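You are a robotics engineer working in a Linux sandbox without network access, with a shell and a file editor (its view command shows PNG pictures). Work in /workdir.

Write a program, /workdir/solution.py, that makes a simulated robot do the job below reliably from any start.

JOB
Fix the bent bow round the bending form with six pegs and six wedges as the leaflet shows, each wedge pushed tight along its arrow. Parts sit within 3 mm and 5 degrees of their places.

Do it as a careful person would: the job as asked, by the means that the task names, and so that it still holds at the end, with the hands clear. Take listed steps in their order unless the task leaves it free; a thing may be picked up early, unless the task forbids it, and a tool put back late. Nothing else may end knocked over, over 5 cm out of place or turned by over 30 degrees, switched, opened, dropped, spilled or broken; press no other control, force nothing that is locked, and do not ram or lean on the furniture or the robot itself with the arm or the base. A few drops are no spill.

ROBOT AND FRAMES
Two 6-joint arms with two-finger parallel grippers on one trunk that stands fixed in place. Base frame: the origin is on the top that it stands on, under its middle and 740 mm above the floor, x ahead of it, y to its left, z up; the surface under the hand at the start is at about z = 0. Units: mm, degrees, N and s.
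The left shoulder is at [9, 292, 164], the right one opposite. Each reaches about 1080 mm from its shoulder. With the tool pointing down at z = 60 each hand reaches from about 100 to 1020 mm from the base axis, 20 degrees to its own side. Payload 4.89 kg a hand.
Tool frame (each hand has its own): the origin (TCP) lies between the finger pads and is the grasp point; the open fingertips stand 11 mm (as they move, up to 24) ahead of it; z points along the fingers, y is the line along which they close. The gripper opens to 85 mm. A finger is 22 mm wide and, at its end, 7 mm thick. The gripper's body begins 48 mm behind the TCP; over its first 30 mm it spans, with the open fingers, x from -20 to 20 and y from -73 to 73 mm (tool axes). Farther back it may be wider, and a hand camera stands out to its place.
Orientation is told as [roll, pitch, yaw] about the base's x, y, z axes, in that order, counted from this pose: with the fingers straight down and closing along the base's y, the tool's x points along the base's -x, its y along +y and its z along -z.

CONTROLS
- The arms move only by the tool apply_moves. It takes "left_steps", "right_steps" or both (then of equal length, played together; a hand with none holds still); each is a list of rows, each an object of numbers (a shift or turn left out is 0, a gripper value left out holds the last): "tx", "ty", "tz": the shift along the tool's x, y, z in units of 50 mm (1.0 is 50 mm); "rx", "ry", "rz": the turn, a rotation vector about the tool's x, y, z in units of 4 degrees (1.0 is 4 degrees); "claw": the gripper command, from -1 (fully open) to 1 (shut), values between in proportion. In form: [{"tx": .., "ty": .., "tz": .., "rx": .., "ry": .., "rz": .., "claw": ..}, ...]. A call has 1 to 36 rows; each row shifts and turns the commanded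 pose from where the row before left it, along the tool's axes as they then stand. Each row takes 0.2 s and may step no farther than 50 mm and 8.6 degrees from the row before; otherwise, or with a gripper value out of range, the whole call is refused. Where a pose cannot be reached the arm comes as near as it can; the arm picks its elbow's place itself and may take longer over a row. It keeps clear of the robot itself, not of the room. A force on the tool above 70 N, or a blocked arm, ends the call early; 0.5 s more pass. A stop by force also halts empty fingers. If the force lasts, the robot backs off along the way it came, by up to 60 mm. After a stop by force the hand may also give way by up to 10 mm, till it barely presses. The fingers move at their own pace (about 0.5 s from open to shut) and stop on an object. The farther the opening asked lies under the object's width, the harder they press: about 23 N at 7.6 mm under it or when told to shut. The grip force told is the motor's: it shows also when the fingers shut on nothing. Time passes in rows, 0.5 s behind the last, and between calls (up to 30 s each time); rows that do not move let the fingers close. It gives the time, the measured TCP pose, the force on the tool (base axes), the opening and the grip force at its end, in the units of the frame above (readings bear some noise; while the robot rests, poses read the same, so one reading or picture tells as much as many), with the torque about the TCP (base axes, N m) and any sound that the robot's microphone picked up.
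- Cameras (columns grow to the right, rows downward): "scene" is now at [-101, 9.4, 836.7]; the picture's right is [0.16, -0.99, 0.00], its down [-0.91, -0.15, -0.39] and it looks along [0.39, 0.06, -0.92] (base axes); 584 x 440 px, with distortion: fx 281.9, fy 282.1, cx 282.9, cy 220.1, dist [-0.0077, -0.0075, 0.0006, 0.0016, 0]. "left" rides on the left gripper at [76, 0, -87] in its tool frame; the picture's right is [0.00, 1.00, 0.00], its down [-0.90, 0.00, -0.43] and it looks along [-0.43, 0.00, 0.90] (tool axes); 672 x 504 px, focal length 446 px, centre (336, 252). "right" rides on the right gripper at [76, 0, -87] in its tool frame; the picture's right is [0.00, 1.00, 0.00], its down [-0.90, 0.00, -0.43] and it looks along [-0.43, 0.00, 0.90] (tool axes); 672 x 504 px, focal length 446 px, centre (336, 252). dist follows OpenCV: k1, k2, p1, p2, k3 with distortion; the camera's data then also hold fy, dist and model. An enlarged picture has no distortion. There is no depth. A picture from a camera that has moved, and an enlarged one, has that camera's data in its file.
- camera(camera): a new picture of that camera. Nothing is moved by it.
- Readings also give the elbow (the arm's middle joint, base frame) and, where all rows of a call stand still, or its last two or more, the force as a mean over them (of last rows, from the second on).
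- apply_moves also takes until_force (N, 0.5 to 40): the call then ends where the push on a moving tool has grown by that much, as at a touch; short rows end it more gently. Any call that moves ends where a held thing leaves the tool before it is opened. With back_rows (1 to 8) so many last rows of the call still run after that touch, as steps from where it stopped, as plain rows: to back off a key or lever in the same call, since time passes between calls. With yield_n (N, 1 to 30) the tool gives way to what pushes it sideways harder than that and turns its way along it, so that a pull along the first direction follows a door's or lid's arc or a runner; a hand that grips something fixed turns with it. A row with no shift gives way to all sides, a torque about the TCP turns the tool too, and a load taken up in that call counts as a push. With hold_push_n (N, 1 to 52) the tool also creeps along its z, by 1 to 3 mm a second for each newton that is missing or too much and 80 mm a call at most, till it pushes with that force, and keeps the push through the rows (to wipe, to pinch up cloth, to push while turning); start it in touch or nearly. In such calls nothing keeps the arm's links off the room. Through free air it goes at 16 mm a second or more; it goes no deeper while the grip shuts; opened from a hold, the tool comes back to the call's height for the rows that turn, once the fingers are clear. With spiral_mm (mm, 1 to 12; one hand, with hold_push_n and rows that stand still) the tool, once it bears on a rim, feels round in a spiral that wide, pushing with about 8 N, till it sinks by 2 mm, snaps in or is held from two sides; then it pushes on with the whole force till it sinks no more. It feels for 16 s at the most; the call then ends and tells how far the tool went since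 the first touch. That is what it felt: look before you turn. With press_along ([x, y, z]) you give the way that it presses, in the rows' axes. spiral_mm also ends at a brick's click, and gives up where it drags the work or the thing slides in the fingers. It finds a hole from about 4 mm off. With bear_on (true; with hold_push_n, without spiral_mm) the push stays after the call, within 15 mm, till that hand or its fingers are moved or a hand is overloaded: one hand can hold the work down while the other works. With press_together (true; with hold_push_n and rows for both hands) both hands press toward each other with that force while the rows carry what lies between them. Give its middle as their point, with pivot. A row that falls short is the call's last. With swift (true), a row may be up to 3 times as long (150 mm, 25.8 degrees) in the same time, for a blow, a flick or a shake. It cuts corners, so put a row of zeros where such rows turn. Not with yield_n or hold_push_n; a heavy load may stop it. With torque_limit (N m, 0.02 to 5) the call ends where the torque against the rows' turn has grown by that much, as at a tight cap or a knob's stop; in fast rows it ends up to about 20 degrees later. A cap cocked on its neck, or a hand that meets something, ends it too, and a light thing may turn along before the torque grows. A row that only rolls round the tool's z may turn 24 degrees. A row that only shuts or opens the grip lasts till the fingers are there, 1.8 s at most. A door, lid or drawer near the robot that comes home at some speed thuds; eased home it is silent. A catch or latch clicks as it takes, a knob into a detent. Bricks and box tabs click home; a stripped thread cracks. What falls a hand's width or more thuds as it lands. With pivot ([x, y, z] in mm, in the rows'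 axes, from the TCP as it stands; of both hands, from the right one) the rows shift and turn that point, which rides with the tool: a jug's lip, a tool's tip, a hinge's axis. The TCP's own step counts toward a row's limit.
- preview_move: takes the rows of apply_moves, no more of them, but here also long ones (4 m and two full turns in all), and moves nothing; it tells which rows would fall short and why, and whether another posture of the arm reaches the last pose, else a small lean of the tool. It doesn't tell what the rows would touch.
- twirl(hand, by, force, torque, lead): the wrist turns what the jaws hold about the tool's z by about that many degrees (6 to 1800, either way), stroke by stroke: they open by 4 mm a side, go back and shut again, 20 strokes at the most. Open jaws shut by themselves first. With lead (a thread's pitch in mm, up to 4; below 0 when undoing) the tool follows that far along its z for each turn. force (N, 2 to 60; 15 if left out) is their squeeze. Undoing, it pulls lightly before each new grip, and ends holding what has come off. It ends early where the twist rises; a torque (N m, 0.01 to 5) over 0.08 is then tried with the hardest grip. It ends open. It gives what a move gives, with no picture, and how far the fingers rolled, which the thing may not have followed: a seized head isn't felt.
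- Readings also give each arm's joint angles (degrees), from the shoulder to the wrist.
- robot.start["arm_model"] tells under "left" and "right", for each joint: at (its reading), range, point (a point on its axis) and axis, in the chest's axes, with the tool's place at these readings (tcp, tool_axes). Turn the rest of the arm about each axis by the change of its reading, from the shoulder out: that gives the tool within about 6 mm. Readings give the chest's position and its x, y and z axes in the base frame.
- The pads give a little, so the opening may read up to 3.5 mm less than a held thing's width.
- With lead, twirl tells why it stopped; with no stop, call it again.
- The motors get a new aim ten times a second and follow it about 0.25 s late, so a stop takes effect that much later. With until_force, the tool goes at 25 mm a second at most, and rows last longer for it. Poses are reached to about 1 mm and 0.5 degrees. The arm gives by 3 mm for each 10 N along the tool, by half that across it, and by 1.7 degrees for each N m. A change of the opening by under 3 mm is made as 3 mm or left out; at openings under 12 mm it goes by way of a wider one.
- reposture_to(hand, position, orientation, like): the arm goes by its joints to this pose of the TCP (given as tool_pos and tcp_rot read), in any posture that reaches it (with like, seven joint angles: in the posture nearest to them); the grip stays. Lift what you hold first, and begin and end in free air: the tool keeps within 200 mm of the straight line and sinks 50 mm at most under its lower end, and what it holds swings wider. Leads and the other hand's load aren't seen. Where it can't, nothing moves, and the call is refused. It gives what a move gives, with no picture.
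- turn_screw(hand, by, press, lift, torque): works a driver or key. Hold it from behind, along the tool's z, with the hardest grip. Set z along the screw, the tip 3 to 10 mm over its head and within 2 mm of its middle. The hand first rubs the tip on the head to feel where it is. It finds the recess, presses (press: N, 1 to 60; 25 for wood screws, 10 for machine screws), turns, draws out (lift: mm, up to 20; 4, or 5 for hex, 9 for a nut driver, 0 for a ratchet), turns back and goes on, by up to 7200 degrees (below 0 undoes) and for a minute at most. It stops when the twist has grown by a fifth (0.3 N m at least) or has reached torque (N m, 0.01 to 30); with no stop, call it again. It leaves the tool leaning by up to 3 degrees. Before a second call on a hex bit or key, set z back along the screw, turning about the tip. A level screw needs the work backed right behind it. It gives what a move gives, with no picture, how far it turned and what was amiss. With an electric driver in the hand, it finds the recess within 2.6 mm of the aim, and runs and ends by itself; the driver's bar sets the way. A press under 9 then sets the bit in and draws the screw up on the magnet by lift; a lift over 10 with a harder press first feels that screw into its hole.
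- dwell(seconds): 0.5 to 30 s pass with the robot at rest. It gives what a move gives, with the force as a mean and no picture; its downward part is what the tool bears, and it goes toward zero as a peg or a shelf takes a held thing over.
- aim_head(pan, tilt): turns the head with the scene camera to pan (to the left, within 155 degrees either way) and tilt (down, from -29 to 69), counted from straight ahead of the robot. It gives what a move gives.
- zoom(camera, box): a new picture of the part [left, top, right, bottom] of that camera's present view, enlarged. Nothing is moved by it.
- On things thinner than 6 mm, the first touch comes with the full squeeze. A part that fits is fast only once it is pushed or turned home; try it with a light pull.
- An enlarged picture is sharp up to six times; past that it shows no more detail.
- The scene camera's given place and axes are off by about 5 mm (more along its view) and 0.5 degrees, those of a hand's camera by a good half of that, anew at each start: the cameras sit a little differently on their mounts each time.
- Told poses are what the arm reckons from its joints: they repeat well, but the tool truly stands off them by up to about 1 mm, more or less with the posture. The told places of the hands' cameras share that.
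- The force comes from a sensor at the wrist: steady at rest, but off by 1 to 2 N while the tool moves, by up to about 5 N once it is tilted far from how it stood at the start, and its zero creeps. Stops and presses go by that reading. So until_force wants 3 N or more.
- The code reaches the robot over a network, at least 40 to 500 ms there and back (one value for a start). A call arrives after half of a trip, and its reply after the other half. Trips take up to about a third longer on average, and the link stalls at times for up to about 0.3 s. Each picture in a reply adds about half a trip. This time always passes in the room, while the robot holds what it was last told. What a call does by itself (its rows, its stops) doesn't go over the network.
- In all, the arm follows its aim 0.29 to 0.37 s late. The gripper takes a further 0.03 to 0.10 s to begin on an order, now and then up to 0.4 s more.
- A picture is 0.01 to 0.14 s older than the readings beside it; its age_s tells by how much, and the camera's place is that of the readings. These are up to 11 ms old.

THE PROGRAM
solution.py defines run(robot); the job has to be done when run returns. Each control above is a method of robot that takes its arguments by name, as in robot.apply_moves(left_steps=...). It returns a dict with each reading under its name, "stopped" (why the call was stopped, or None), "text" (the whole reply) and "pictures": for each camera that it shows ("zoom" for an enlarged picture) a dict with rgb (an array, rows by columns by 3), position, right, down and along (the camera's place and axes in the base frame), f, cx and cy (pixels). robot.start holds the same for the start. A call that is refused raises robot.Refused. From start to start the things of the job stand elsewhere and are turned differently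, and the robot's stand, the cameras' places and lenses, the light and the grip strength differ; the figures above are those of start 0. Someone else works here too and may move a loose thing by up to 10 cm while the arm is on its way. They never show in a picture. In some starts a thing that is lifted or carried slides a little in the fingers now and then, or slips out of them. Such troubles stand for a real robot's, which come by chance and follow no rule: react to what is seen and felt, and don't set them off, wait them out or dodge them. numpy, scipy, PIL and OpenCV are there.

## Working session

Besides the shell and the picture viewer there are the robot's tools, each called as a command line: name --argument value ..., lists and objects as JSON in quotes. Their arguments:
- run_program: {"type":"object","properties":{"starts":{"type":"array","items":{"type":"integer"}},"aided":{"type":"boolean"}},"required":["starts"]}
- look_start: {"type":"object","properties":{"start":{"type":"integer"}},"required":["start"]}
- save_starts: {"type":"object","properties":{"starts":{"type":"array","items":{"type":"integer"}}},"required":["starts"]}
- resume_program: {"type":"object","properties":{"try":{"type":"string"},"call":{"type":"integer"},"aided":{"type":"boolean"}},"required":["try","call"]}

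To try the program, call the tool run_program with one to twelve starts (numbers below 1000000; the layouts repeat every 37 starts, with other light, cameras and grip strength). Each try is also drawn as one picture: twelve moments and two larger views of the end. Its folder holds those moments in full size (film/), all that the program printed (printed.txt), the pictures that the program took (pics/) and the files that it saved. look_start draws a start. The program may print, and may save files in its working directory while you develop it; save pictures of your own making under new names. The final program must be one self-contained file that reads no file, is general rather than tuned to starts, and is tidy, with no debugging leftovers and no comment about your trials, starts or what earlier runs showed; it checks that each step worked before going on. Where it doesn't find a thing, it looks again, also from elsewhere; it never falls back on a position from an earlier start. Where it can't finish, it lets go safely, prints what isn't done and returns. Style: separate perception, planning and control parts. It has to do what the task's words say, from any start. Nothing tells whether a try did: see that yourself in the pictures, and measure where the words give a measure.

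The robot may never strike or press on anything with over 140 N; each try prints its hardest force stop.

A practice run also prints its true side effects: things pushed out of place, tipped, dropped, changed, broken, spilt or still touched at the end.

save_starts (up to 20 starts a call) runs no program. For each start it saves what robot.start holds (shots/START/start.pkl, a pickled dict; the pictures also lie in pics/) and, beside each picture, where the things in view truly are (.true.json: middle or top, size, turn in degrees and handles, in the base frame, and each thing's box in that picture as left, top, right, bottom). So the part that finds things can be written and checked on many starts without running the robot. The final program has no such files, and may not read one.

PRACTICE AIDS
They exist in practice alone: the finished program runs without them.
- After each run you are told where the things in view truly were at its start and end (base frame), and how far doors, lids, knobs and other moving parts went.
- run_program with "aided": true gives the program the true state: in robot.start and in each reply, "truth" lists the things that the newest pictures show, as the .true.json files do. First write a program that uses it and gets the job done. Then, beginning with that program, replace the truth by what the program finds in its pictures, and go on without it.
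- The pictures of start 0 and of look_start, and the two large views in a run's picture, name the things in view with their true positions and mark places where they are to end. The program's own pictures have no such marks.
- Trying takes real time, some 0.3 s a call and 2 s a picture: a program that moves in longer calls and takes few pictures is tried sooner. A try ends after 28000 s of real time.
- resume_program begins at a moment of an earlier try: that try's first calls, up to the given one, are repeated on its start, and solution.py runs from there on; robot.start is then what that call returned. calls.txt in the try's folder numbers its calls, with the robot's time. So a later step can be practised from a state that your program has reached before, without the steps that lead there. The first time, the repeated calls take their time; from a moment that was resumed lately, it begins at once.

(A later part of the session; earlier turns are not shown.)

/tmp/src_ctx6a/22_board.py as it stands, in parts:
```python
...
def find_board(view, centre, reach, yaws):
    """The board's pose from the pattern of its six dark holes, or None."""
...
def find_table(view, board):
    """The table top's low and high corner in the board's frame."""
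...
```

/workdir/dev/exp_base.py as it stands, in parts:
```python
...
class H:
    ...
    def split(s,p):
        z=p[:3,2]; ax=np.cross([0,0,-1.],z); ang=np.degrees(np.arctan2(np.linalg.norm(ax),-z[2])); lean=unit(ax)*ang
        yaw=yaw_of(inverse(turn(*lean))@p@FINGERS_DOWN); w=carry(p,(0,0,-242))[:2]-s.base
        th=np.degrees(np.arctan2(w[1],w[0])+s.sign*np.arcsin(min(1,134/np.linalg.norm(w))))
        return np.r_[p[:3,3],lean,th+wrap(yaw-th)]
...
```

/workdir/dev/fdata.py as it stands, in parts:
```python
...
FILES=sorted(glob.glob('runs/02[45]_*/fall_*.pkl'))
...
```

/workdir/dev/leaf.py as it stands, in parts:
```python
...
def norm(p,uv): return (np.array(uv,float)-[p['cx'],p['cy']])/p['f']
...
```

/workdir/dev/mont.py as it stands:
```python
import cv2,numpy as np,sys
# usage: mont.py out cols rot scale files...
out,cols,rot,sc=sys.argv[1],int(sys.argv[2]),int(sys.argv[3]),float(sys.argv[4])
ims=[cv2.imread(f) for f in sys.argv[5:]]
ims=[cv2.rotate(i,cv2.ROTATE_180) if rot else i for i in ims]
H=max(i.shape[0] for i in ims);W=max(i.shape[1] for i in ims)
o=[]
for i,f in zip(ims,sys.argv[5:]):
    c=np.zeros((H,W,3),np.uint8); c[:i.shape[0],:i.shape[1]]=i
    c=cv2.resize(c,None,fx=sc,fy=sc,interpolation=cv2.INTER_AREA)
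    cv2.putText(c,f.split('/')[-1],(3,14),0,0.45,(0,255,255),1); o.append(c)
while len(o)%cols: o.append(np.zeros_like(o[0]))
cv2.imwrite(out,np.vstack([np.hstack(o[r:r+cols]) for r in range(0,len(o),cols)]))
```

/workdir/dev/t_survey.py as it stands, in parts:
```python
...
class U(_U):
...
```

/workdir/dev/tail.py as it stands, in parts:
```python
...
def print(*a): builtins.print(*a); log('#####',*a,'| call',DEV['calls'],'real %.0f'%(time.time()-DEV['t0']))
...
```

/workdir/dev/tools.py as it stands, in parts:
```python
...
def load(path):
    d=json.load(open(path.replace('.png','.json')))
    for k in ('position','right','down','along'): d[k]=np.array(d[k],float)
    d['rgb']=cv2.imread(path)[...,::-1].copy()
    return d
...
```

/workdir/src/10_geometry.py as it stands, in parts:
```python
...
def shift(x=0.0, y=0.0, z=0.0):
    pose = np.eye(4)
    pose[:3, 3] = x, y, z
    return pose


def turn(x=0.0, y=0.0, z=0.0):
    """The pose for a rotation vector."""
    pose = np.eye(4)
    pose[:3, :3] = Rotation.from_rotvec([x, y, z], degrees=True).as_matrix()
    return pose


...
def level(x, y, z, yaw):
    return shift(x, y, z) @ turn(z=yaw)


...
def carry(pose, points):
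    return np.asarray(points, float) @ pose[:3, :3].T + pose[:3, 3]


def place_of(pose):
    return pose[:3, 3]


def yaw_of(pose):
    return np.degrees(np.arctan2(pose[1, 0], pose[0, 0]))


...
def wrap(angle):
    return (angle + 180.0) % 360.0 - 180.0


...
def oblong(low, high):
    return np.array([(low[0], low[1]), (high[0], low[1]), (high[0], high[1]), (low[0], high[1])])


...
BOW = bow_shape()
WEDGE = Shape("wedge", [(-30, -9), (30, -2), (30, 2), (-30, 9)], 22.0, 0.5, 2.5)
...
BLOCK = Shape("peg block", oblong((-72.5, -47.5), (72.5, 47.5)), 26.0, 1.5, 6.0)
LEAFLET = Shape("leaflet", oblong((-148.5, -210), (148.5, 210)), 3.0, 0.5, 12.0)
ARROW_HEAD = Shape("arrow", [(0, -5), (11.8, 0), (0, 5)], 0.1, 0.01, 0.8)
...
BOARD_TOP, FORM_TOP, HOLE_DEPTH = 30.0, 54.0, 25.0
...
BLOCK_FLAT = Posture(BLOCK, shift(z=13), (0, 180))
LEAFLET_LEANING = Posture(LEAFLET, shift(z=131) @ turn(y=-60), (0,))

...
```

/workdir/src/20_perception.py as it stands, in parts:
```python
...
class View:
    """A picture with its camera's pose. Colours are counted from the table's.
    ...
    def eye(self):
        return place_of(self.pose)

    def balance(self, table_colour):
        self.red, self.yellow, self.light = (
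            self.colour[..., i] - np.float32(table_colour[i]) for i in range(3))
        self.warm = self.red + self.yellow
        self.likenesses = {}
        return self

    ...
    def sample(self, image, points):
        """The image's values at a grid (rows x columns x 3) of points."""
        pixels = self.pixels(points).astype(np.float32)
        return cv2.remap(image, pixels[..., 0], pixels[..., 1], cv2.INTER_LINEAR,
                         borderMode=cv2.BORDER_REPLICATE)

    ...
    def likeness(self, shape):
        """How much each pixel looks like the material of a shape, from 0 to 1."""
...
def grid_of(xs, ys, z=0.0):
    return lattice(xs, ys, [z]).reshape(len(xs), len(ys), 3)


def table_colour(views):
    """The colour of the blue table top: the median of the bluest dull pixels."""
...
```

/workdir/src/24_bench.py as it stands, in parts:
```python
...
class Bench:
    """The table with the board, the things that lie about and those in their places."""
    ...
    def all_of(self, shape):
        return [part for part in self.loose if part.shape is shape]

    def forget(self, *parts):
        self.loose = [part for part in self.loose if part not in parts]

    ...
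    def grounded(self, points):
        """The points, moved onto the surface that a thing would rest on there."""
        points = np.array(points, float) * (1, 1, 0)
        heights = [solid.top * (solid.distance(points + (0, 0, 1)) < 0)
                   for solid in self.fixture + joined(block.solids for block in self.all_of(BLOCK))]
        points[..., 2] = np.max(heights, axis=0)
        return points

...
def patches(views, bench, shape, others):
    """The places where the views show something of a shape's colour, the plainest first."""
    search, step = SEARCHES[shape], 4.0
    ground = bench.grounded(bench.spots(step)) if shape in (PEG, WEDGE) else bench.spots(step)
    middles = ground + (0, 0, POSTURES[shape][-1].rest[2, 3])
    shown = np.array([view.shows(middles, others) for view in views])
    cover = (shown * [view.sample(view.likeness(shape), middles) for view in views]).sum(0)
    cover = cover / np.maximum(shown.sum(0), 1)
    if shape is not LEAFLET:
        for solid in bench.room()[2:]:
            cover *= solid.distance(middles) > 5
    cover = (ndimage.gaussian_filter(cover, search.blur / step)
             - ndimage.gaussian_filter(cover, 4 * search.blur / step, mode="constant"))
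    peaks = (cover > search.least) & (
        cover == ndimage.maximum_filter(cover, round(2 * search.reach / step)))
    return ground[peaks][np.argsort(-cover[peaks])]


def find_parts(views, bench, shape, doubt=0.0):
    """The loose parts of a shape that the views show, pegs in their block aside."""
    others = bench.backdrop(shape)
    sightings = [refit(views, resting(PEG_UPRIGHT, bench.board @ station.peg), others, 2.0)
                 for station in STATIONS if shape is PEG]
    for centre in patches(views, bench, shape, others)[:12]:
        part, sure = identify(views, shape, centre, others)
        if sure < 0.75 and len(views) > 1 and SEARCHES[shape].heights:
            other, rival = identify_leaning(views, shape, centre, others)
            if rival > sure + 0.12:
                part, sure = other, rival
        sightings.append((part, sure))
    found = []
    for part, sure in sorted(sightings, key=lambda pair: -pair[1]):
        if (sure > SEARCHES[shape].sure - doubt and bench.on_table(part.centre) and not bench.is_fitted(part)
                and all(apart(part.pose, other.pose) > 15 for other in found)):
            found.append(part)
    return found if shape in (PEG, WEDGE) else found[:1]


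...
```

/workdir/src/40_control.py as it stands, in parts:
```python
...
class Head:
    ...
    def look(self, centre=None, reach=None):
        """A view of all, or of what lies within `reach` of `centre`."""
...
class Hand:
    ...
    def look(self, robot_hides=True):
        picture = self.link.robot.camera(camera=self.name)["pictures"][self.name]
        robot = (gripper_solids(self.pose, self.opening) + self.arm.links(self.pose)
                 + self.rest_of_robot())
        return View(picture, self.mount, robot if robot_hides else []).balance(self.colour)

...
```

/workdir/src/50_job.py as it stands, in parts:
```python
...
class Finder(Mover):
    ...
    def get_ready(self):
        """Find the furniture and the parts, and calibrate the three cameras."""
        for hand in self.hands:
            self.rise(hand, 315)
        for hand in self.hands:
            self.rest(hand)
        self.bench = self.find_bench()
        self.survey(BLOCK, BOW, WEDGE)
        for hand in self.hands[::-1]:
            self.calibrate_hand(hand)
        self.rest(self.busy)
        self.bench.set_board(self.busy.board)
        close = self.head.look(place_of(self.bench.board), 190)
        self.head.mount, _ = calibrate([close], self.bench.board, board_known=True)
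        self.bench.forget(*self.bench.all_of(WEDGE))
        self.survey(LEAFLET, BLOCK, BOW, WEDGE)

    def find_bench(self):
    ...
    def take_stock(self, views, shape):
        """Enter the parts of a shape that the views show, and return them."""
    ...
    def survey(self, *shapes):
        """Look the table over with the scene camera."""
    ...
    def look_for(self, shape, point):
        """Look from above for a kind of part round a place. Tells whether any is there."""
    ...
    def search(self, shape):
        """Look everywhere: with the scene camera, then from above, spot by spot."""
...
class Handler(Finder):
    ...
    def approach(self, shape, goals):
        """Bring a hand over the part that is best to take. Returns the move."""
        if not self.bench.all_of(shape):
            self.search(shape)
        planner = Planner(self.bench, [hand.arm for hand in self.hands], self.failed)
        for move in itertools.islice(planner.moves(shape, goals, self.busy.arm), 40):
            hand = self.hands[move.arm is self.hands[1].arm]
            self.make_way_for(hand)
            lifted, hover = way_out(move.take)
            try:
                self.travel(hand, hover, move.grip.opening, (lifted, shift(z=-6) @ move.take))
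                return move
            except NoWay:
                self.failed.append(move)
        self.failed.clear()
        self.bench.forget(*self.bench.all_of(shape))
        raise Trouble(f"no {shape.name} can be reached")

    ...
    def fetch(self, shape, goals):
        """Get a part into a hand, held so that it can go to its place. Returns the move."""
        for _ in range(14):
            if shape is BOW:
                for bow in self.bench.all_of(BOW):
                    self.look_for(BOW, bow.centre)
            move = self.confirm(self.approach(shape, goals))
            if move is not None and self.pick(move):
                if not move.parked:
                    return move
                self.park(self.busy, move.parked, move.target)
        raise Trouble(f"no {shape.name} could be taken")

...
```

View /tmp/m.png

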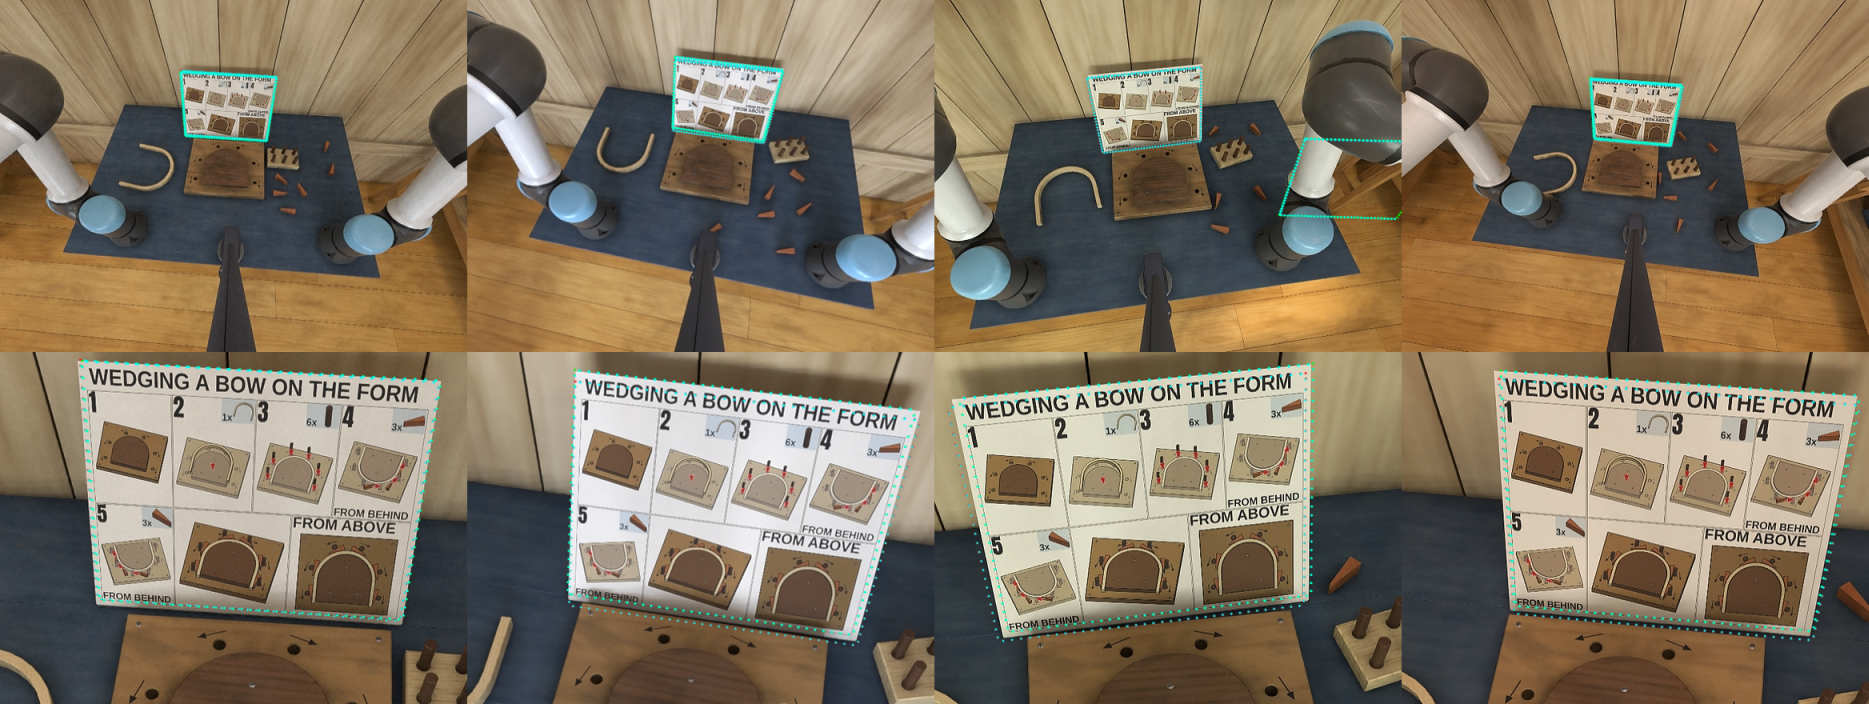

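```bash
cd /workdir && cat > /tmp/tl2.py <<'EOF'
import sys; sys.path.insert(0,'/workdir/dev')
from t_survey import *
import json
for run in ['runs/023_start1','runs/022_start60','runs/020_start42','runs/022_start64','runs/023_start12','runs/023_start8','runs/022_start71']:
    f=min(glob.glob(run+'/state_*.pkl'),key=lambda f:int(re.findall(r'\d+',f)[-1]))
    name,st=U(open(f,'rb')).load(); mount,colour=st['head']; b=st['bench']
    s=int(run.split('start')[1])%37
    t=[t for t in json.load(open(f'shots/{s}/pics/000_scene.true.json'))['things'] if t['name']=='leaflet'][0]
    Z=sorted(glob.glob(run+'/pics/*zoom.png'))[:21]; v=View(load(Z[-9]),mount).balance(colour)
    base=level(*t['centre'][:2],0,t['yaw']+90)
    # edge positions along the sheet plane, by likeness
    out=[]
    im=v.likeness(LEAFLET)
    for tilt in (60,62,64):
        P=base@shift(-96.5,0,0)@turn(y=-tilt)
        u=np.arange(-30,330,0.5); w=np.arange(-240,240,0.5)
        g=v.sample(v.light,carry(P,grid_of(u,w)))
        pu=np.percentile(g[:,200:760],75,axis=1); du=np.gradient(ndimage.gaussian_filter1d(pu,2))
        r=[u[du[:120].argmax()],u[560+du[560:].argmin()]]
        for rows in (slice(100,160),slice(520,600)):
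            pw=np.median(g[rows],axis=0); dw=np.gradient(ndimage.gaussian_filter1d(pw,2))
            r+=[w[dw[:100].argmax()],w[860+dw[860:].argmin()]]
        out.append(np.array(r))
    print(run,*out)
EOF
python3 /tmp/tl2.py
```

```text
runs/023_start1 [   3.5  306.  -209.5  213.  -209.   212.5] [   3.5  307.  -209.   213.  -207.5  210.5] [   3.5  308.5 -209.   212.5 -206.5  208. ]
runs/022_start60 [   3.5  306.5 -211.5  211.  -209.5  194. ] [   3.5  308.  -211.   211.  -208.   209.5] [   3.5  309.5 -211.   210.5 -206.5  207.5]
runs/020_start42 [   3.   306.  -211.5  210.5 -210.   193.5] [   3.   307.5 -211.   210.5 -207.5  210. ] [   3.   309.5 -210.5  210.5 -205.5  208.5]
runs/022_start64 [   3.   306.  -211.   211.5 -209.5  194.5] [   3.   308.  -211.   211.  -208.5  210. ] [   3.   310.  -210.5  211.  -207.   207.5]
runs/023_start12 [  26.   306.  -211.   212.  -210.5  210.5] [  26.5  307.5 -210.5  211.5 -208.5  209. ] [  27.   309.  -210.5  211.5 -206.5  207. ]
runs/023_start8 [   3.   306.  -210.5  212.  -210.   211.5] [   3.   307.  -210.   211.5 -207.5  210. ] [   3.   309.  -210.   211.5 -205.5  208. ]
runs/022_start71 [   1.5  305.  -209.   215.  -207.5  196.5] [   1.5  307.  -208.5  214.5 -206.5  212. ] [   1.5  309.5 -208.5  214.  -205.   209.5]
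```

```bash
cd /workdir && cat > dev/ed.py <<'EOF'
def edit(p,*pairs):
    p='/workdir/'+p; s=open(p).read()
    for a,b in pairs:
        assert s.count(a)==1,(p,a,s.count(a))
        s=s.replace(a,b)
    open(p,'w').write(s)
EOF
python3 - <<'EOF'
import sys; sys.path.insert(0,'/workdir/dev')
from ed import edit
edit('src/10_geometry.py',("oblong((-148.5, -210), (148.5, 210))","oblong((-150, -210), (150, 210))"),("shift(z=131) @ turn(y=-60)","shift(z=132) @ turn(y=-60)"))
edit('src/50_job.py',('''        self.survey(LEAFLET, BLOCK, BOW, WEDGE)
''','''        self.take_stock([self.head.look()], LEAFLET)
        self.survey(BLOCK, BOW, WEDGE)
'''))
EOF
./build.sh dev/tail.py; cat dev/lg.sh
```

```text
#!/bin/bash
# lg.sh run from to : compact log between call numbers
awk -v a=$2 -v b=$3 '{ if ($1 ~ /^[0-9]+$/) c=$1; if (c>=a && c<=b) print }' runs/$1*/log.txt | grep -v "${4:-identify}" | sed 's/follow<move<//; s/follow<travel</T:/; s/STOP stopped in row/STOP/; s/([a-z]* hand): the force on the tool changed by as much as was asked.*//; s/ T \[[^]]*\]//; s/{.camera.: //' | cut -c1-${5:-210}
```

run_program --starts '[76,78,80,83]' --aided false

```text
start 76: the program ran to its end; ended at 901 s after 492 calls; force stops 0; side effects: none; picture: runs/026_start76/film.png
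truly, at the start (base frame, mm): bent oak bow middle [304.0, 460.0, 10.0], turned -147.0 degrees; walnut peg middle [432.0, -269.0, 40.0], turned -68.0 degrees; cherry wedge middle [371.0, -180.0, 11.0], turned -157.0 degrees; walnut peg middle [451.0, -315.0, 40.0], turned -68.0 degrees; cherry wedge middle [213.0, -65.0, 11.0], turned 78.0 degrees; walnut peg middle [470.0, -362.0, 40.0], turned -68.0 degrees; cherry wedge middle [125.0, -138.0, 11.0], turned 108.0 degrees; walnut peg middle [478.0, -250.0, 40.0], turned -68.0 degrees; cherry wedge middle [331.0, -384.0, 11.0], turned -73.0 degrees; walnut peg middle [498.0, -296.0, 40.0], turned -68.0 degrees; cherry wedge middle [357.0, -256.0, 11.0], turned -179.0 degrees; walnut peg middle [517.0, -343.0, 40.0], turned -68.0 degrees; cherry wedge middle [90.0, -244.0, 11.0], turned 86.0 degrees; leaflet middle [648.0, 46.0, 133.0], turned -90.0 degrees; peg block middle [474.0, -306.0, 13.0], turned -68.0 degrees
truly, at the end (base frame, mm): bent oak bow middle [361.0, 45.0, 40.0], turned -90.0 degrees; walnut peg middle [476.0, 94.0, 39.0], turned -63.0 degrees; cherry wedge middle [464.0, 3.0, 41.0], turned -119.0 degrees; walnut peg middle [394.0, 171.0, 39.0], turned -62.0 degrees; cherry wedge middle [391.0, -68.0, 41.0], turned -167.0 degrees; walnut peg middle [476.0, -3.0, 39.0], turned -57.0 degrees; cherry wedge middle [464.0, 88.0, 41.0], turned 117.0 degrees; walnut peg middle [294.0, 178.0, 39.0], turned -73.0 degrees; cherry wedge middle [296.0, 165.0, 41.0], turned -173.0 degrees; walnut peg middle [294.0, -88.0, 39.0], turned -51.0 degrees; cherry wedge middle [391.0, 158.0, 41.0], turned 170.0 degrees; walnut peg middle [394.0, -81.0, 39.0], turned -56.0 degrees; cherry wedge middle [295.0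, -74.0, 41.0], turned 173.0 degrees
done: find the parts
lay the bow: the bow does not go round the form
done: lay the bow
done: set the left crown peg
done: set the left leg peg
done: set the left shoulder peg
done: set the right crown peg
done: set the right leg peg
done: set the right shoulder peg
done: drive the left crown wedge
done: drive the left leg wedge
done: drive the left shoulder wedge
done: check the wedges with the left ones in
done: drive the right crown wedge
done: drive the right leg wedge
done: drive the right shoulder wedge
done: check the wedges with the right ones in

start 78: the program ran to its end; ended at 804 s after 423 calls; force stops 0; side effects: none; picture: runs/026_start78/film.png
truly, at the start (base frame, mm): bent oak bow middle [358.0, 451.0, 10.0], turned -74.0 degrees; walnut peg middle [406.0, -188.0, 40.0], turned -63.0 degrees; cherry wedge middle [221.0, -248.0, 11.0], turned -75.0 degrees; walnut peg middle [429.0, -233.0, 40.0], turned -63.0 degrees; cherry wedge middle [271.0, -154.0, 11.0], turned -124.0 degrees; walnut peg middle [451.0, -277.0, 40.0], turned -63.0 degrees; cherry wedge middle [108.0, -62.0, 11.0], turned 153.0 degrees; walnut peg middle [450.0, -165.0, 40.0], turned -63.0 degrees; cherry wedge middle [207.0, -349.0, 11.0], turned -141.0 degrees; walnut peg middle [473.0, -210.0, 40.0], turned -63.0 degrees; cherry wedge middle [168.0, -142.0, 11.0], turned -134.0 degrees; walnut peg middle [496.0, -254.0, 40.0], turned -63.0 degrees; cherry wedge middle [505.0, -341.0, 11.0], turned -17.0 degrees; leaflet middle [640.0, 125.0, 133.0], turned -93.0 degrees; peg block middle [451.0, -221.0, 13.0], turned -63.0 degrees
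truly, at the end (base frame, mm): bent oak bow middle [361.0, 95.0, 40.0], turned -90.0 degrees; walnut peg middle [476.0, 144.0, 39.0], turned -63.0 degrees; cherry wedge middle [296.0, 215.0, 41.0], turned -173.0 degrees; walnut peg middle [394.0, 221.0, 39.0], turned -62.0 degrees; cherry wedge middle [391.0, 208.0, 41.0], turned 170.0 degrees; walnut peg middle [476.0, 47.0, 39.0], turned -59.0 degrees; cherry wedge middle [464.0, 53.0, 41.0], turned -117.0 degrees; walnut peg middle [294.0, 228.0, 39.0], turned -74.0 degrees; cherry wedge middle [295.0, -24.0, 41.0], turned 173.0 degrees; walnut peg middle [294.0, -38.0, 39.0], turned -52.0 degrees; cherry wedge middle [464.0, 138.0, 41.0], turned 118.0 degrees; walnut peg middle [394.0, -31.0, 39.0], turned -58.0 degrees; cherry wedge middle [391.0, -18.0, 41.0], turned -169.0 degrees
done: find the parts
done: lay the bow
done: set the left crown peg
done: set the left leg peg
done: set the left shoulder peg
done: set the right crown peg
done: set the right leg peg
done: set the right shoulder peg
done: drive the left crown wedge
done: drive the left leg wedge
done: drive the left shoulder wedge
done: check the wedges with the left ones in
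done: drive the right crown wedge
done: drive the right leg wedge
done: drive the right shoulder wedge
done: check the wedges with the right ones in

start 80: the program ran to its end; ended at 677 s after 421 calls; force stops 0; side effects: none; picture: runs/026_start80/film.png
truly, at the start (base frame, mm): bent oak bow middle [329.0, 440.0, 10.0], turned 160.0 degrees; walnut peg middle [371.0, -219.0, 40.0], turned -88.0 degrees; cherry wedge middle [465.0, -393.0, 11.0], turned 169.0 degrees; walnut peg middle [372.0, -269.0, 40.0], turned -88.0 degrees; cherry wedge middle [124.0, -108.0, 11.0], turned 140.0 degrees; walnut peg middle [374.0, -319.0, 40.0], turned -88.0 degrees; cherry wedge middle [316.0, -411.0, 11.0], turned 104.0 degrees; walnut peg middle [421.0, -218.0, 40.0], turned -88.0 degrees; cherry wedge middle [240.0, -187.0, 11.0], turned -24.0 degrees; walnut peg middle [422.0, -268.0, 40.0], turned -88.0 degrees; cherry wedge middle [288.0, -270.0, 11.0], turned -23.0 degrees; walnut peg middle [424.0, -317.0, 40.0], turned -88.0 degrees; cherry wedge middle [552.0, -335.0, 11.0], turned -97.0 degrees; leaflet middle [639.0, 96.0, 133.0], turned -88.0 degrees; peg block middle [397.0, -268.0, 13.0], turned -88.0 degrees
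truly, at the end (base frame, mm): bent oak bow middle [361.0, 45.0, 40.0], turned -90.0 degrees; walnut peg middle [394.0, 171.0, 39.0], turned -93.0 degrees; cherry wedge middle [295.0, -74.0, 41.0], turned 173.0 degrees; walnut peg middle [476.0, 94.0, 39.0], turned -91.0 degrees; cherry wedge middle [296.0, 165.0, 41.0], turned -173.0 degrees; walnut peg middle [294.0, 178.0, 39.0], turned -104.0 degrees; cherry wedge middle [464.0, 88.0, 41.0], turned 117.0 degrees; walnut peg middle [394.0, -81.0, 39.0], turned -86.0 degrees; cherry wedge middle [464.0, 3.0, 41.0], turned -117.0 degrees; walnut peg middle [476.0, -3.0, 39.0], turned -86.0 degrees; cherry wedge middle [391.0, 158.0, 41.0], turned 169.0 degrees; walnut peg middle [294.0, -88.0, 39.0], turned -73.0 degrees; cherry wedge middle [391.0, -68.0, 41.0], turned -167.0 degrees
done: find the parts
done: lay the bow
done: set the left crown peg
done: set the left leg peg
done: set the left shoulder peg
done: set the right crown peg
done: set the right leg peg
done: set the right shoulder peg
done: drive the left crown wedge
done: drive the left leg wedge
done: drive the left shoulder wedge
done: check the wedges with the left ones in
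done: drive the right crown wedge
done: drive the right leg wedge
done: drive the right shoulder wedge
done: check the wedges with the right ones in

start 83: the program ran to its end; ended at 773 s after 435 calls; force stops 0; side effects: none; picture: runs/026_start83/film.png
truly, at the start (base frame, mm): bent oak bow middle [432.0, 464.0, 10.0], turned -133.0 degrees; walnut peg middle [376.0, -174.0, 40.0], turned -83.0 degrees; cherry wedge middle [182.0, -223.0, 11.0], turned -13.0 degrees; walnut peg middle [383.0, -223.0, 40.0], turned -83.0 degrees; cherry wedge middle [248.0, -122.0, 11.0], turned 25.0 degrees; walnut peg middle [389.0, -273.0, 40.0], turned -83.0 degrees; cherry wedge middle [273.0, -260.0, 11.0], turned 133.0 degrees; walnut peg middle [426.0, -167.0, 40.0], turned -83.0 degrees; cherry wedge middle [535.0, -271.0, 11.0], turned -63.0 degrees; walnut peg middle [432.0, -217.0, 40.0], turned -83.0 degrees; cherry wedge middle [78.0, -57.0, 11.0], turned -72.0 degrees; walnut peg middle [439.0, -266.0, 40.0], turned -83.0 degrees; cherry wedge middle [247.0, -346.0, 11.0], turned -40.0 degrees; leaflet middle [587.0, 30.0, 133.0], turned -88.0 degrees; peg block middle [408.0, -220.0, 13.0], turned -83.0 degrees
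truly, at the end (base frame, mm): bent oak bow middle [311.0, 95.0, 40.0], turned -90.0 degrees; walnut peg middle [344.0, 221.0, 39.0], turned -91.0 degrees; cherry wedge middle [414.0, 53.0, 41.0], turned -118.0 degrees; walnut peg middle [426.0, 144.0, 39.0], turned -93.0 degrees; cherry wedge middle [246.0, 215.0, 41.0], turned -173.0 degrees; walnut peg middle [244.0, 228.0, 39.0], turned -103.0 degrees; cherry wedge middle [414.0, 138.0, 41.0], turned 117.0 degrees; walnut peg middle [344.0, -31.0, 39.0], turned -87.0 degrees; cherry wedge middle [341.0, 208.0, 41.0], turned 168.0 degrees; walnut peg middle [426.0, 47.0, 39.0], turned -87.0 degrees; cherry wedge middle [341.0, -18.0, 41.0], turned -168.0 degrees; walnut peg middle [244.0, -38.0, 39.0], turned -82.0 degrees; cherry wedge middle [245.0, -24.0, 41.0], turned 173.0 degrees
done: find the parts
done: lay the bow
done: set the left crown peg
done: set the left leg peg
done: set the left shoulder peg
done: set the right crown peg
done: set the right leg peg
done: set the right shoulder peg
done: drive the left crown wedge
done: drive the left leg wedge
done: drive the left shoulder wedge
done: check the wedges with the left ones in
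done: drive the right crown wedge
done: drive the right leg wedge
done: drive the right shoulder wedge
done: check the wedges with the right ones in
```

```bash
cd /workdir && rm -rf /tmp/src_ctx7a && cp -r src /tmp/src_ctx7a; grep -n "#####" runs/026_start76/log.txt | head -4; dev/lg.sh 026_start76 66 140 identify 190
```

```text
171:##### done: find the parts | call 63 real 77
264:##### lay the bow: the bow does not go round the form | call 122 real 212
307:##### done: lay the bow | call 165 real 287
327:##### done: set the left crown peg | call 184 real 310
 67 t118.2 l T:look_over rows 36 [377.6, 177.0, 235.6] [0.2, 0.2, -37.3] F [0.3, 0.2, -0.2] w 0.0 
 68 t119.6 l T:look_over rows 3 [396.1, 163.9, 235.5] [0.0, -0.1, -37.4] F [-0.1, -0.1, -0.2] w 0.0 
 69 camera look_over<look_for<search 'left'}
 71 t122.5 l T:look_over rows 9 [389.1, 116.5, 234.3] [0.0, 0.1, 22.5] F [-0.1, 0.2, -0.2] w 0.0 
 72 camera look_over<look_for<search 'left'}
 74 t127.2 l T:look_over rows 17 [438.1, 181.8, 235.0] [-0.1, 0.2, -97.4] F [0.3, -0.4, 0.3] w 0.0 
 75 camera look_over<look_for<search 'left'}
  find bow []
 77 t132.9 l T:look_over rows 7 [404.4, -28.7, 235.8] [-0.2, -0.2, -52.7] F [0.2, 0.2, -0.2] w 0.0 
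 78 camera look_over<look_for<search 'left'}
 80 t135.8 l T:look_over rows 9 [387.2, -71.5, 234.7] [0.2, -0.1, 7.9] F [0.3, -0.2, -0.3] w 0.0 
 81 camera look_over<look_for<search 'left'}
 83 t140.3 l T:look_over rows 17 [451.8, -22.1, 234.7] [0.1, -0.1, -112.7] F [-0.1, -0.4, -0.3] w 0.0 
 84 camera look_over<look_for<search 'left'}
  find bow []
 86 t146.3 l T:look_over rows 8 [207.6, 173.6, 234.9] [0.0, -0.1, -58.8] F [0.1, -0.4, -0.2] w 0.0 
 87 camera look_over<look_for<search 'left'}
 89 t149.1 l T:look_over rows 9 [184.9, 133.2, 235.7] [0.1, -0.2, 1.1] F [-0.1, 0.0, 0.0] w 0.0 
 90 camera look_over<look_for<search 'left'}
 92 t153.6 l T:look_over rows 17 [255.8, 174.3, 233.8] [-0.5, -0.1, -119.1] F [0.2, -0.5, -0.4] w 0.0 
 93 camera look_over<look_for<search 'left'}
  find bow [('BOW_FLAT', '(298.2,467.8,-0.0) yaw -83.7 tilt 0.0', [])]
 95 t170.5 l T:approach rows 36 [305.6, 346.8, 122.6] [0.0, 0.3, 163.0] F [0.1, -0.3, 0.1] w 31.9 
 96 t172.1 l T:approach rows 4 [309.2, 361.1, 113.4] [0.1, 0.4, -173.6] F [0.1, -0.1, 0.1] w 31.9 
  MOVE BOW_FLAT (298.2,467.8,-0.0) yaw -83.7 tilt 0.0 take (310.1,361.3,27.0) yaw -173.7 tilt 0.0 target (378.4,44.9,40.0) yaw 0.3 tilt 0.0 parked None w 14
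 97 camera confirm<fetch<lay_bow 'left'}
   refit bow (298.6,467.6,0.0) yaw -83.5 tilt 0.0 0.85 []
 98 t176.9 l pick rows 19 [311.0, 361.4, 26.6] [0.2, -0.1, -173.7] F [0.0, -0.3, -0.3] w 31.9 
 99 t178.3 l set_opening<pick<fetch rows 2 [310.9, 361.3, 26.6] [0.2, -0.1, -173.7] F [0.0, -0.9, -0.3] w 14.8 
 100 t180.8 l pick rows 9 [310.9, 360.9, 111.6] [0.3, -0.2, -173.7] F [0.4, 0.1, -1.7] w 14.8 
 102 t189.5 l T:lay_bow rows 36 [476.8, 64.1, 201.7] [0.2, 0.1, -73.7] F [-0.3, -0.1, -1.5] w 14.8 
 103 t191.5 l T:lay_bow rows 6 [487.4, 46.4, 111.3] [0.2, 0.0, -89.5] F [0.3, -0.1, -1.3] w 14.8 
 105 t199.8 r T:watch_bow rows 36 [320.1, -123.9, 287.8] [-0.1, 0.0, 14.3] F [0.4, 0.0, 0.7] w 0.0 
 106 t201.9 r T:watch_bow rows 7 [244.7, -7.4, 288.1] [0.0, 0.2, 26.6] F [0.2, -0.5, 0.4] w 0.0 
 107 camera measure<lower_bow<<genexpr> 'right'}
  load bow moved [0.01 0.02 0.02] [-0.04 -0.02  1.05] 0.32 (380.0,46.3,94.6) yaw -1.0 tilt 0.1 []
 108 t207.6 l move_exactly rows 4 [484.6, 45.6, 82.6] [0.3, 0.0, -90.0] F [-0.1, 0.1, -1.1] w 14.8 
 109 t209.9 l lower rows 10 [485.4, 45.8, 63.1] [-0.9, 0.3, -89.9] F [0.8, -0.5, 0.3] w 15.1 STOP 8 
 110 camera measure<lower_bow<<genexpr> 'right'}
  load bow moved [ 0.06 -0.05 -0.  ] [0.02 0.03 1.23] 0.4 (377.7,46.8,48.6) yaw -1.5 tilt 1.2 []
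 111 t216.8 l lower_bow rows 6 [484.3, 46.2, 117.3] [-0.1, -0.1, -89.8] F [0.3, 0.0, -1.8] w 14.8 
 112 camera measure<lower_bow<<genexpr> 'right'}
  load bow moved [ 0.13 -0.05  2.2 ] [ -0.78 -14.41  -0.2 ] 0.39 (376.8,44.2,97.8) yaw 0.1 tilt 14.4 []
 113 t222.4 l move_exactly rows 4 [486.2, 45.5, 82.2] [0.5, 0.0, -90.3] F [0.2, 0.4, -0.9] w 14.8 
 114 t224.5 l lower rows 9 [485.8, 45.6, 62.2] [-0.7, 0.1, -89.9] F [0.9, 0.1, 1.1] w 15.1 STOP 8 
 115 camera measure<lower_bow<<genexpr> 'right'}
  load bow moved [ 0.39 -0.12  6.52] [-0.32 14.01 -0.6 ] 0.46 (378.0,43.7,39.9) yaw 0.3 tilt 14.2 []
 116 t232.5 l lower_bow rows 6 [484.9, 45.4, 117.6] [0.2, 0.0, -89.8] F [0.1, 0.0, -1.6] w 14.8 
 117 camera measure<lower_bow<<genexpr> 'right'}
  load bow moved [ 0.06 -0.07  0.09] [-0.11 -0.02 -0.26] 0.31 (377.4,43.4,100.7) yaw 0.1 tilt 0.1 []
 118 t239.7 l move_exactly rows 4 [484.8, 46.4, 82.5] [0.2, 0.0, -89.8] F [0.1, -0.1, -1.0] w 14.8 
 119 t240.9 l move_exactly rows 2 [485.3, 45.1, 82.3] [0.2, 0.0, -89.9] F [0.2, -0.2, -1.2] w 14.8 
 120 t243.0 l lower rows 9 [485.5, 45.3, 62.7] [-0.7, -0.2, -89.8] F [0.8, -0.1, 0.9] w 15.1 STOP 7 
 121 camera measure<lower_bow<<genexpr> 'right'}
  load bow moved [-0.16 -0.01  6.07] [-0.39 13.01 -0.1 ] 0.45 (377.8,43.5,40.9) yaw -0.1 tilt 12.9 []
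 122 t250.3 l lower_bow rows 6 [485.2, 46.0, 117.5] [0.0, -0.3, -89.8] F [0.2, 0.0, -1.8] w 14.8 
##### lay the bow: the bow does not go round the form | call 122 real 212
 124 t259.3 r T:rest rows 36 [-152.6, -752.1, 287.4] [-0.2, 0.0, -107.7] F [0.6, -0.6, -0.2] w 0.0 
 125 t262.4 r T:rest rows 7 [-231.4, -665.4, 339.9] [0.0, 0.1, -119.8] F [0.1, -0.6, -0.2] w 0.0 
 126 t263.6 l rise rows 2 [485.1, 46.0, 124.0] [0.0, -0.3, -89.8] F [-0.1, 0.1, -1.2] w 14.8 
 128 t272.5 l T:park rows 36 [321.4, 343.4, 199.6] [0.5, 0.3, 170.1] F [0.6, -0.2, -1.3] w 14.8 
 129 t274.5 l T:park rows 6 [311.8, 361.7, 109.6] [0.2, 0.2, -174.0] F [0.2, 0.1, -1.1] w 14.8 
 130 t276.4 l move_exactly rows 6 [311.4, 361.3, 52.4] [0.4, 0.1, -173.6] F [-0.1, -0.3, -1.8] w 14.8 
 131 t278.9 l lower rows 9 [310.1, 360.7, 25.5] [0.0, -0.3, -173.6] F [0.4, 0.0, 0.7] w 14.8 STOP 9 
 132 t280.2 l set_opening<release<park rows 2 [310.1, 360.6, 25.5] [-0.1, -0.2, -173.6] F [0.0, -0.1, 0.2] w 31.9 
 133 t282.8 l park rows 9 [310.0, 360.5, 110.4] [-0.1, -0.2, -173.6] F [0.4, 0.0, -0.3] w 31.9 
 135 t287.0 l T:look_over rows 16 [283.8, 414.7, 234.9] [0.3, 0.0, 68.9] F [0.3, -0.1, -0.3] w 0.0 
 136 camera look_over<look_for<fetch 'left'}
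 138 t293.6 l T:look_over rows 27 [270.4, 494.1, 234.8] [-0.1, -0.1, -50.7] F [0.6, 0.0, 0.0] w 0.0 
 139 camera look_over<look_for<fetch 'left'}
```

```bash
cd /workdir && grep -n "bow" runs/026_start76/log.txt | head -24 | cut -c1-170; ls runs/026_start76/pics | grep png | head -60 | tr '\n' ' '; python3 dev/mont.py /tmp/m.png 3 0 0.8 runs/026_start76/v093_bow*.jpg runs/026_start76/v097*.jpg runs/026_start76/v107*.jpg $(ls runs/026_start76/pics/*zoom.png | sed -n 2p)
```

```text
29:   identify bow [779. 655.   0.] ('BOW_FLAT', '(655.0,566.4,-0.0) yaw 4.0 tilt 0.0') 0.28
30:   identify bow [ 736. -572.    0.] ('BOW_FLAT', '(663.6,-463.6,-0.0) yaw -3.4 tilt 0.0') 0.25
31:   identify bow [375. 669.   0.] ('BOW_FLAT', '(265.1,533.4,0.0) yaw 119.8 tilt 0.0') 0.33
32:   identify bow [ -87. -408.    0.] ('BOW_FLAT', '(-170.8,-418.9,0.0) yaw -88.2 tilt 0.0') 0.16
33:   identify bow [ 746. -277.    0.] None 0.0
34:   identify bow [-67. 148.   0.] ('BOW_FLAT', '(-157.7,151.7,0.0) yaw -89.9 tilt 0.0') 0.11
35:   identify bow [229. 150.   0.] None 0.0
36:   identify bow [513. -88.   0.] None 0.0
37:   identify bow [-49. 684.   0.] None 0.0
38:   identify bow [ 307. -129.    0.] None 0.0
39:  find bow []
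130:   identify bow [757. 665.   0.] ('BOW_FLAT', '(650.7,558.3,-0.0) yaw 2.7 tilt 0.0') 0.25
131:   identify bow [ 763. -563.    0.] ('BOW_FLAT', '(656.0,-468.1,-0.0) yaw -5.4 tilt 0.0') 0.24
132:   identify bow [389. 663.   0.] ('BOW_FLAT', '(264.5,526.1,-0.0) yaw 119.1 tilt 0.0') 0.29
133:   identify bow [ -65. -567.    0.] ('BOW_FLAT', '(49.9,-532.9,0.0) yaw -88.2 tilt 0.0') 0.07
134:   identify bow [ 443. -565.    0.] ('BOW_FLAT', '(460.7,-675.1,-0.0) yaw 115.6 tilt 0.0') 0.33
135:   identify bow [-71. 661.   0.] ('BOW_FLAT', '(42.9,525.1,-0.0) yaw -152.9 tilt 0.0') 0.07
136:   identify bow [-68. 157.   0.] ('BOW_FLAT', '(-123.2,141.0,-0.0) yaw -6.9 tilt 0.0') 0.13
137:   identify bow [ 489. -121.    0.] None 0.0
138:  find bow []
194:   identify bow [757. 665.   0.] ('BOW_FLAT', '(650.8,558.3,-0.0) yaw 2.8 tilt 0.0') 0.26
195:   identify bow [ 763. -563.    0.] ('BOW_FLAT', '(660.0,-467.6,-0.0) yaw -5.0 tilt 0.0') 0.24
196:   identify bow [389. 663.   0.] ('BOW_FLAT', '(264.9,525.9,-0.0) yaw 119.1 tilt 0.0') 0.27
197:   identify bow [ -65. -567.    0.] ('BOW_FLAT', '(50.5,-537.5,0.0) yaw -88.2 tilt 0.0') 0.06
000_left.png 000_right.png 000_scene.png 009_zoom.png 010_zoom.png 011_zoom.png 012_zoom.png 013_zoom.png 015_zoom.png 016_zoom.png 017_zoom.png 018_zoom.png 023_right.png 027_right.png 030_right.png 034_right.png 037_right.png 047_left.png 050_left.png 054_left.png 058_left.png 061_left.png 067_zoom.png 068_zoom.png 069_zoom.png 070_zoom.png 071_zoom.png 073_zoom.png 074_zoom.png 075_zoom.png 076_zoom.png 077_zoom.png 078_zoom.png 079_zoom.png 085_left.png 088_left.png 092_left.png 095_left.png 099_left.png 102_left.png 106_left.png 109_left.png 113_left.png 119_left.png 132_right.png 135_right.png 138_right.png 141_right.png 144_right.png 148_right.png 166_left.png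 170_left.png 173_left.png 178_left.png 188_right.png 191_right.png 199_right.png 205_right.png 212_right.png 223_right.png 
```

View /tmp/m.png

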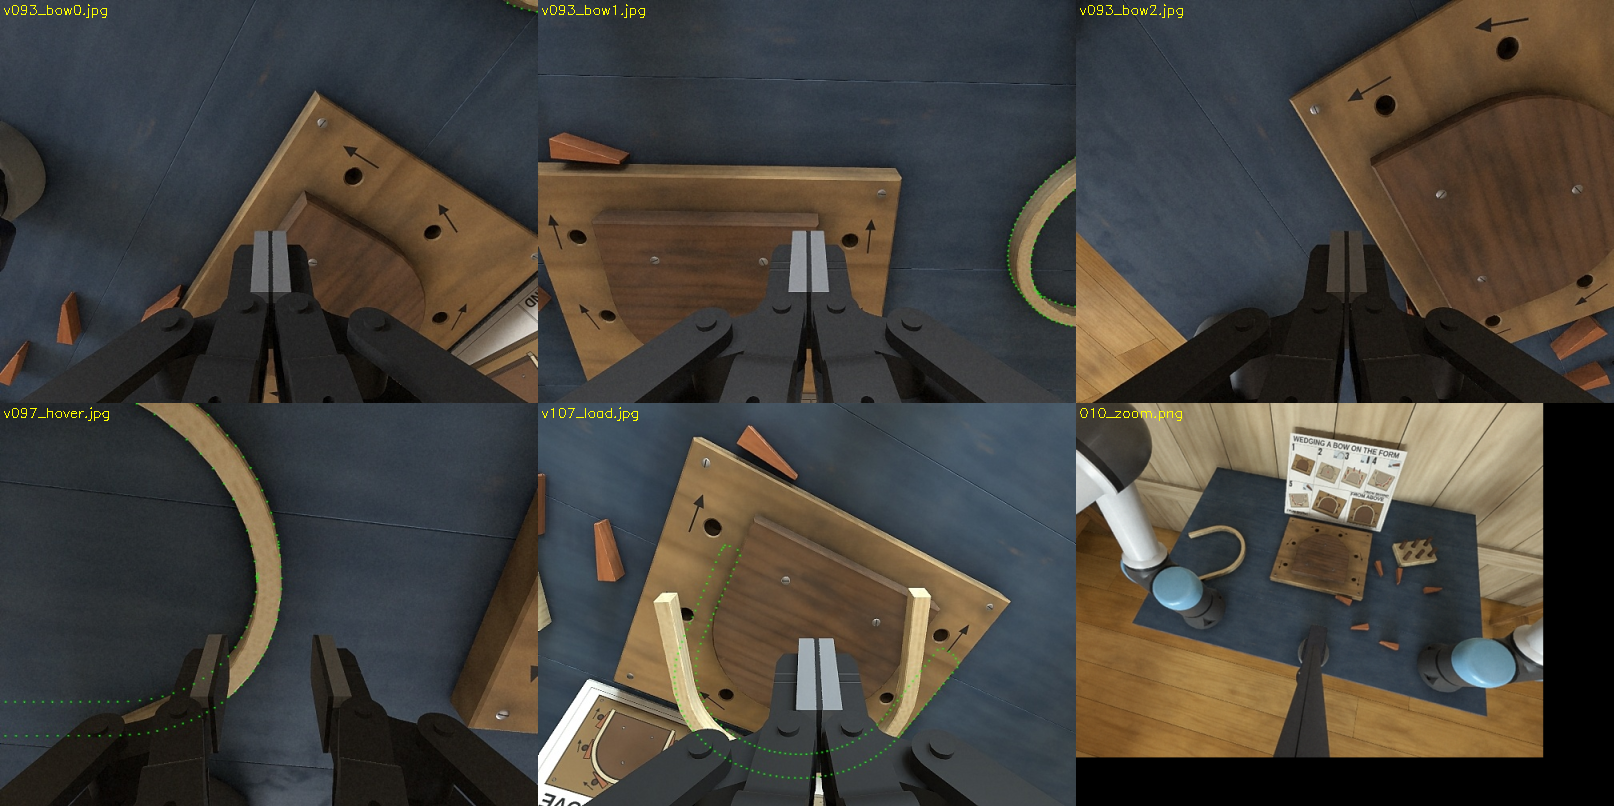

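```bash
cd /workdir && python3 - <<'EOF'
import sys; sys.path.insert(0,'/workdir/dev')
from ed import edit
edit('src/24_bench.py',('''    cover = (ndimage.gaussian_filter(cover, search.blur / step)
''','''    if shape is BOW:  # the other light wood is broad
        cover -= ndimage.grey_opening(cover, round(50 / step), mode="nearest")
    cover = (ndimage.gaussian_filter(cover, search.blur / step)
'''),
('''    for centre in patches(views, bench, shape, others)[:12]:
''','''    centres = list(patches(views, bench, shape, others)[:12])
    if shape is BOW:  # it does not stand out on the board
        centres.append(bench.grounded(place_of(bench.board)).clip(max=(np.inf, np.inf, BOARD_TOP)))
    for centre in centres:
'''))
edit('src/24_bench.py',("centres.append(bench.grounded(place_of(bench.board)).clip(max=(np.inf, np.inf, BOARD_TOP)))","centres.append(place_of(bench.board))"))
edit('src/50_job.py',('''        if not self.bench.all_of(shape):
            self.search(shape)
        planner =''','''        planner ='''),
('''            if shape is BOW:
                for bow in self.bench.all_of(BOW):
                    self.look_for(BOW, bow.centre)
''','''            if not self.bench.all_of(shape):
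                self.search(shape)
            if shape is BOW and not self.look_for(BOW, self.bench.all_of(BOW)[0].centre):
                self.bench.forget(*self.bench.all_of(BOW))
                continue
'''))
EOF
./build.sh; cat > dev/t_whole.py <<'EOF'
from t_survey import *
import json
def truth(s,name):
    for c in('scene','left','right'):
        for t in json.load(open(f'shots/{s%37}/pics/000_{c}.true.json'))['things']:
            if t['name']==name: return t
def one(run):
    s=int(re.findall(r'\d+',run)[-1])
    if run.startswith('shots'): v=View(pickle.load(open(run+'/start.pkl','rb'))['pictures']['scene'],np.eye(4))
    else: v=View(load(sorted(glob.glob(run+'/pics/*zoom.png'))[0]),np.eye(4))
    v.balance(table_colour([v])); board=find_board(v,(400,0),300,np.arange(-30,31,2))
    if board is None: return run+' no board'
    bench=Bench(board,find_table(v,board)); out=[]
    for shape,name,off in((LEAFLET,'leaflet',(0,0,0)),(BLOCK,'peg block',(0,0,0)),(BOW,'bent oak bow',(9.5,0,0))):
        r=find_parts([v],bench,shape,doubt=0.15*(shape is not LEAFLET)); t=truth(s,name); bench.loose+=r
        if t is None: continue
        e=np.linalg.norm((carry(r[0].pose,off)-t['centre']+(18.5*(shape is LEAFLET),0,0))[:2]) if r else 999
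        ey=abs(wrap(yaw_of(r[0].spot)-90-t['yaw'])) if r and shape is BOW else 0
        if e>16 or ey>5: out.append(f'{shape.name} {e:.0f} {ey:.0f}')
    return out and f'{run} {out} table {bench.table[0]} {bench.table[1]}'
if __name__=='__main__':
    cv2.setNumThreads(1)
    with multiprocessing.Pool(2) as P:
        for l in P.imap(one,sorted(sum((glob.glob(a) for a in sys.argv[1:]),[]))):
            if l: print(l,flush=True)
EOF
export OMP_NUM_THREADS=1 OPENBLAS_NUM_THREADS=1; time python3 dev/t_whole.py 'runs/02[02346]_*' 'runs/018_*' 'shots/*'; python3 dev/t_fall.py $(python3 - <<'EOF'
import sys; sys.path.insert(0,'/workdir/dev')
from fdata import *
print(*[i for i,f in enumerate(FILES) if '025_' in f])
EOF
)
```

```text
runs/018_start0 ['leaflet 16 0'] table [-400 -600] [390 600]
runs/018_start12 ['leaflet 22 0'] table [-410 -610] [390 600]
runs/018_start22 ['leaflet 18 0', 'peg block 18 0'] table [-410 -620] [400 610]
runs/023_start12 ['leaflet 21 0'] table [-410 -610] [390 610]
runs/023_start22 ['leaflet 24 0', 'peg block 19 0'] table [-420 -620] [410 610]
runs/024_start0 ['leaflet 16 0'] table [-400 -600] [390 610]
runs/024_start12 ['leaflet 21 0'] table [-410 -610] [390 610]
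runs/024_start22 ['leaflet 24 0', 'peg block 18 0'] table [-420 -620] [410 610]
runs/026_start76 ['bow 999 0'] table [-420 -610] [410 620]
shots/0 ['leaflet 17 0'] table [-400 -600] [390 510]
shots/10 ['bow 999 0'] table [-400 -610] [390 600]
shots/11 ['bow 17 1'] table [-400 -600] [390 610]
shots/14 ['bow 999 0'] table [-400 -600] [390 590]
shots/15 ['bow 999 0'] table [-400 -890] [390 600]
shots/16 ['leaflet 999 0'] table [-400 -980] [490 600]
shots/17 ['peg block 19 0'] table [-410 -610] [410 610]
shots/2 ['bow 999 0'] table [-410 -610] [400 590]
shots/21 ['peg block 16 0', 'bow 999 0'] table [-410 -620] [400 390]
shots/22 ['leaflet 999 0', 'peg block 18 0'] table [-410 -620] [400 600]
shots/25 ['bow 999 0'] table [-400 -600] [390 510]
shots/26 ['bow 999 0'] table [-400 -600] [390 590]
shots/3 ['leaflet 17 0', 'bow 999 0'] table [-400 -600] [390 590]
shots/32 ['leaflet 999 0', 'peg block 287 0', 'bow 17 2'] table [-400 -590] [390 520]
shots/33 ['bow 999 0'] table [-410 -600] [410 440]
shots/34 ['leaflet 16 0', 'bow 999 0'] table [-410 -600] [400 590]
shots/35 ['bow 999 0'] table [-410 -610] [390 580]
shots/36 ['bow 999 0'] table [-410 -610] [390 370]
shots/4 ['bow 999 0'] table [-420 -610] [410 590]
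shots/5 ['leaflet 20 0', 'peg block 25 0', 'bow 20 0'] table [-400 -610] [400 600]
shots/6 ['bow 999 0'] table [-400 -600] [400 350]
68 bow [362.0, 269.0, 29.0] 10 BOW_FLAT err 1.1 tilt 10 [] 8s
70 bow [392.0, 77.0, 53.0] 7 BOW_FLAT err 1.1 tilt 7 [] 8s
71 bow [345.0, 214.0, 35.0] 14 BOW_FLAT err 1.2 tilt 14 [] 11s
73 bow [289.0, 70.0, 33.0] 13 BOW_FLAT err 2.1 tilt 13 [] 12s
8 mean time 8.3 max 12.1
real	1m37.787s
user	3m7.438s
sys	0m3.051s
```

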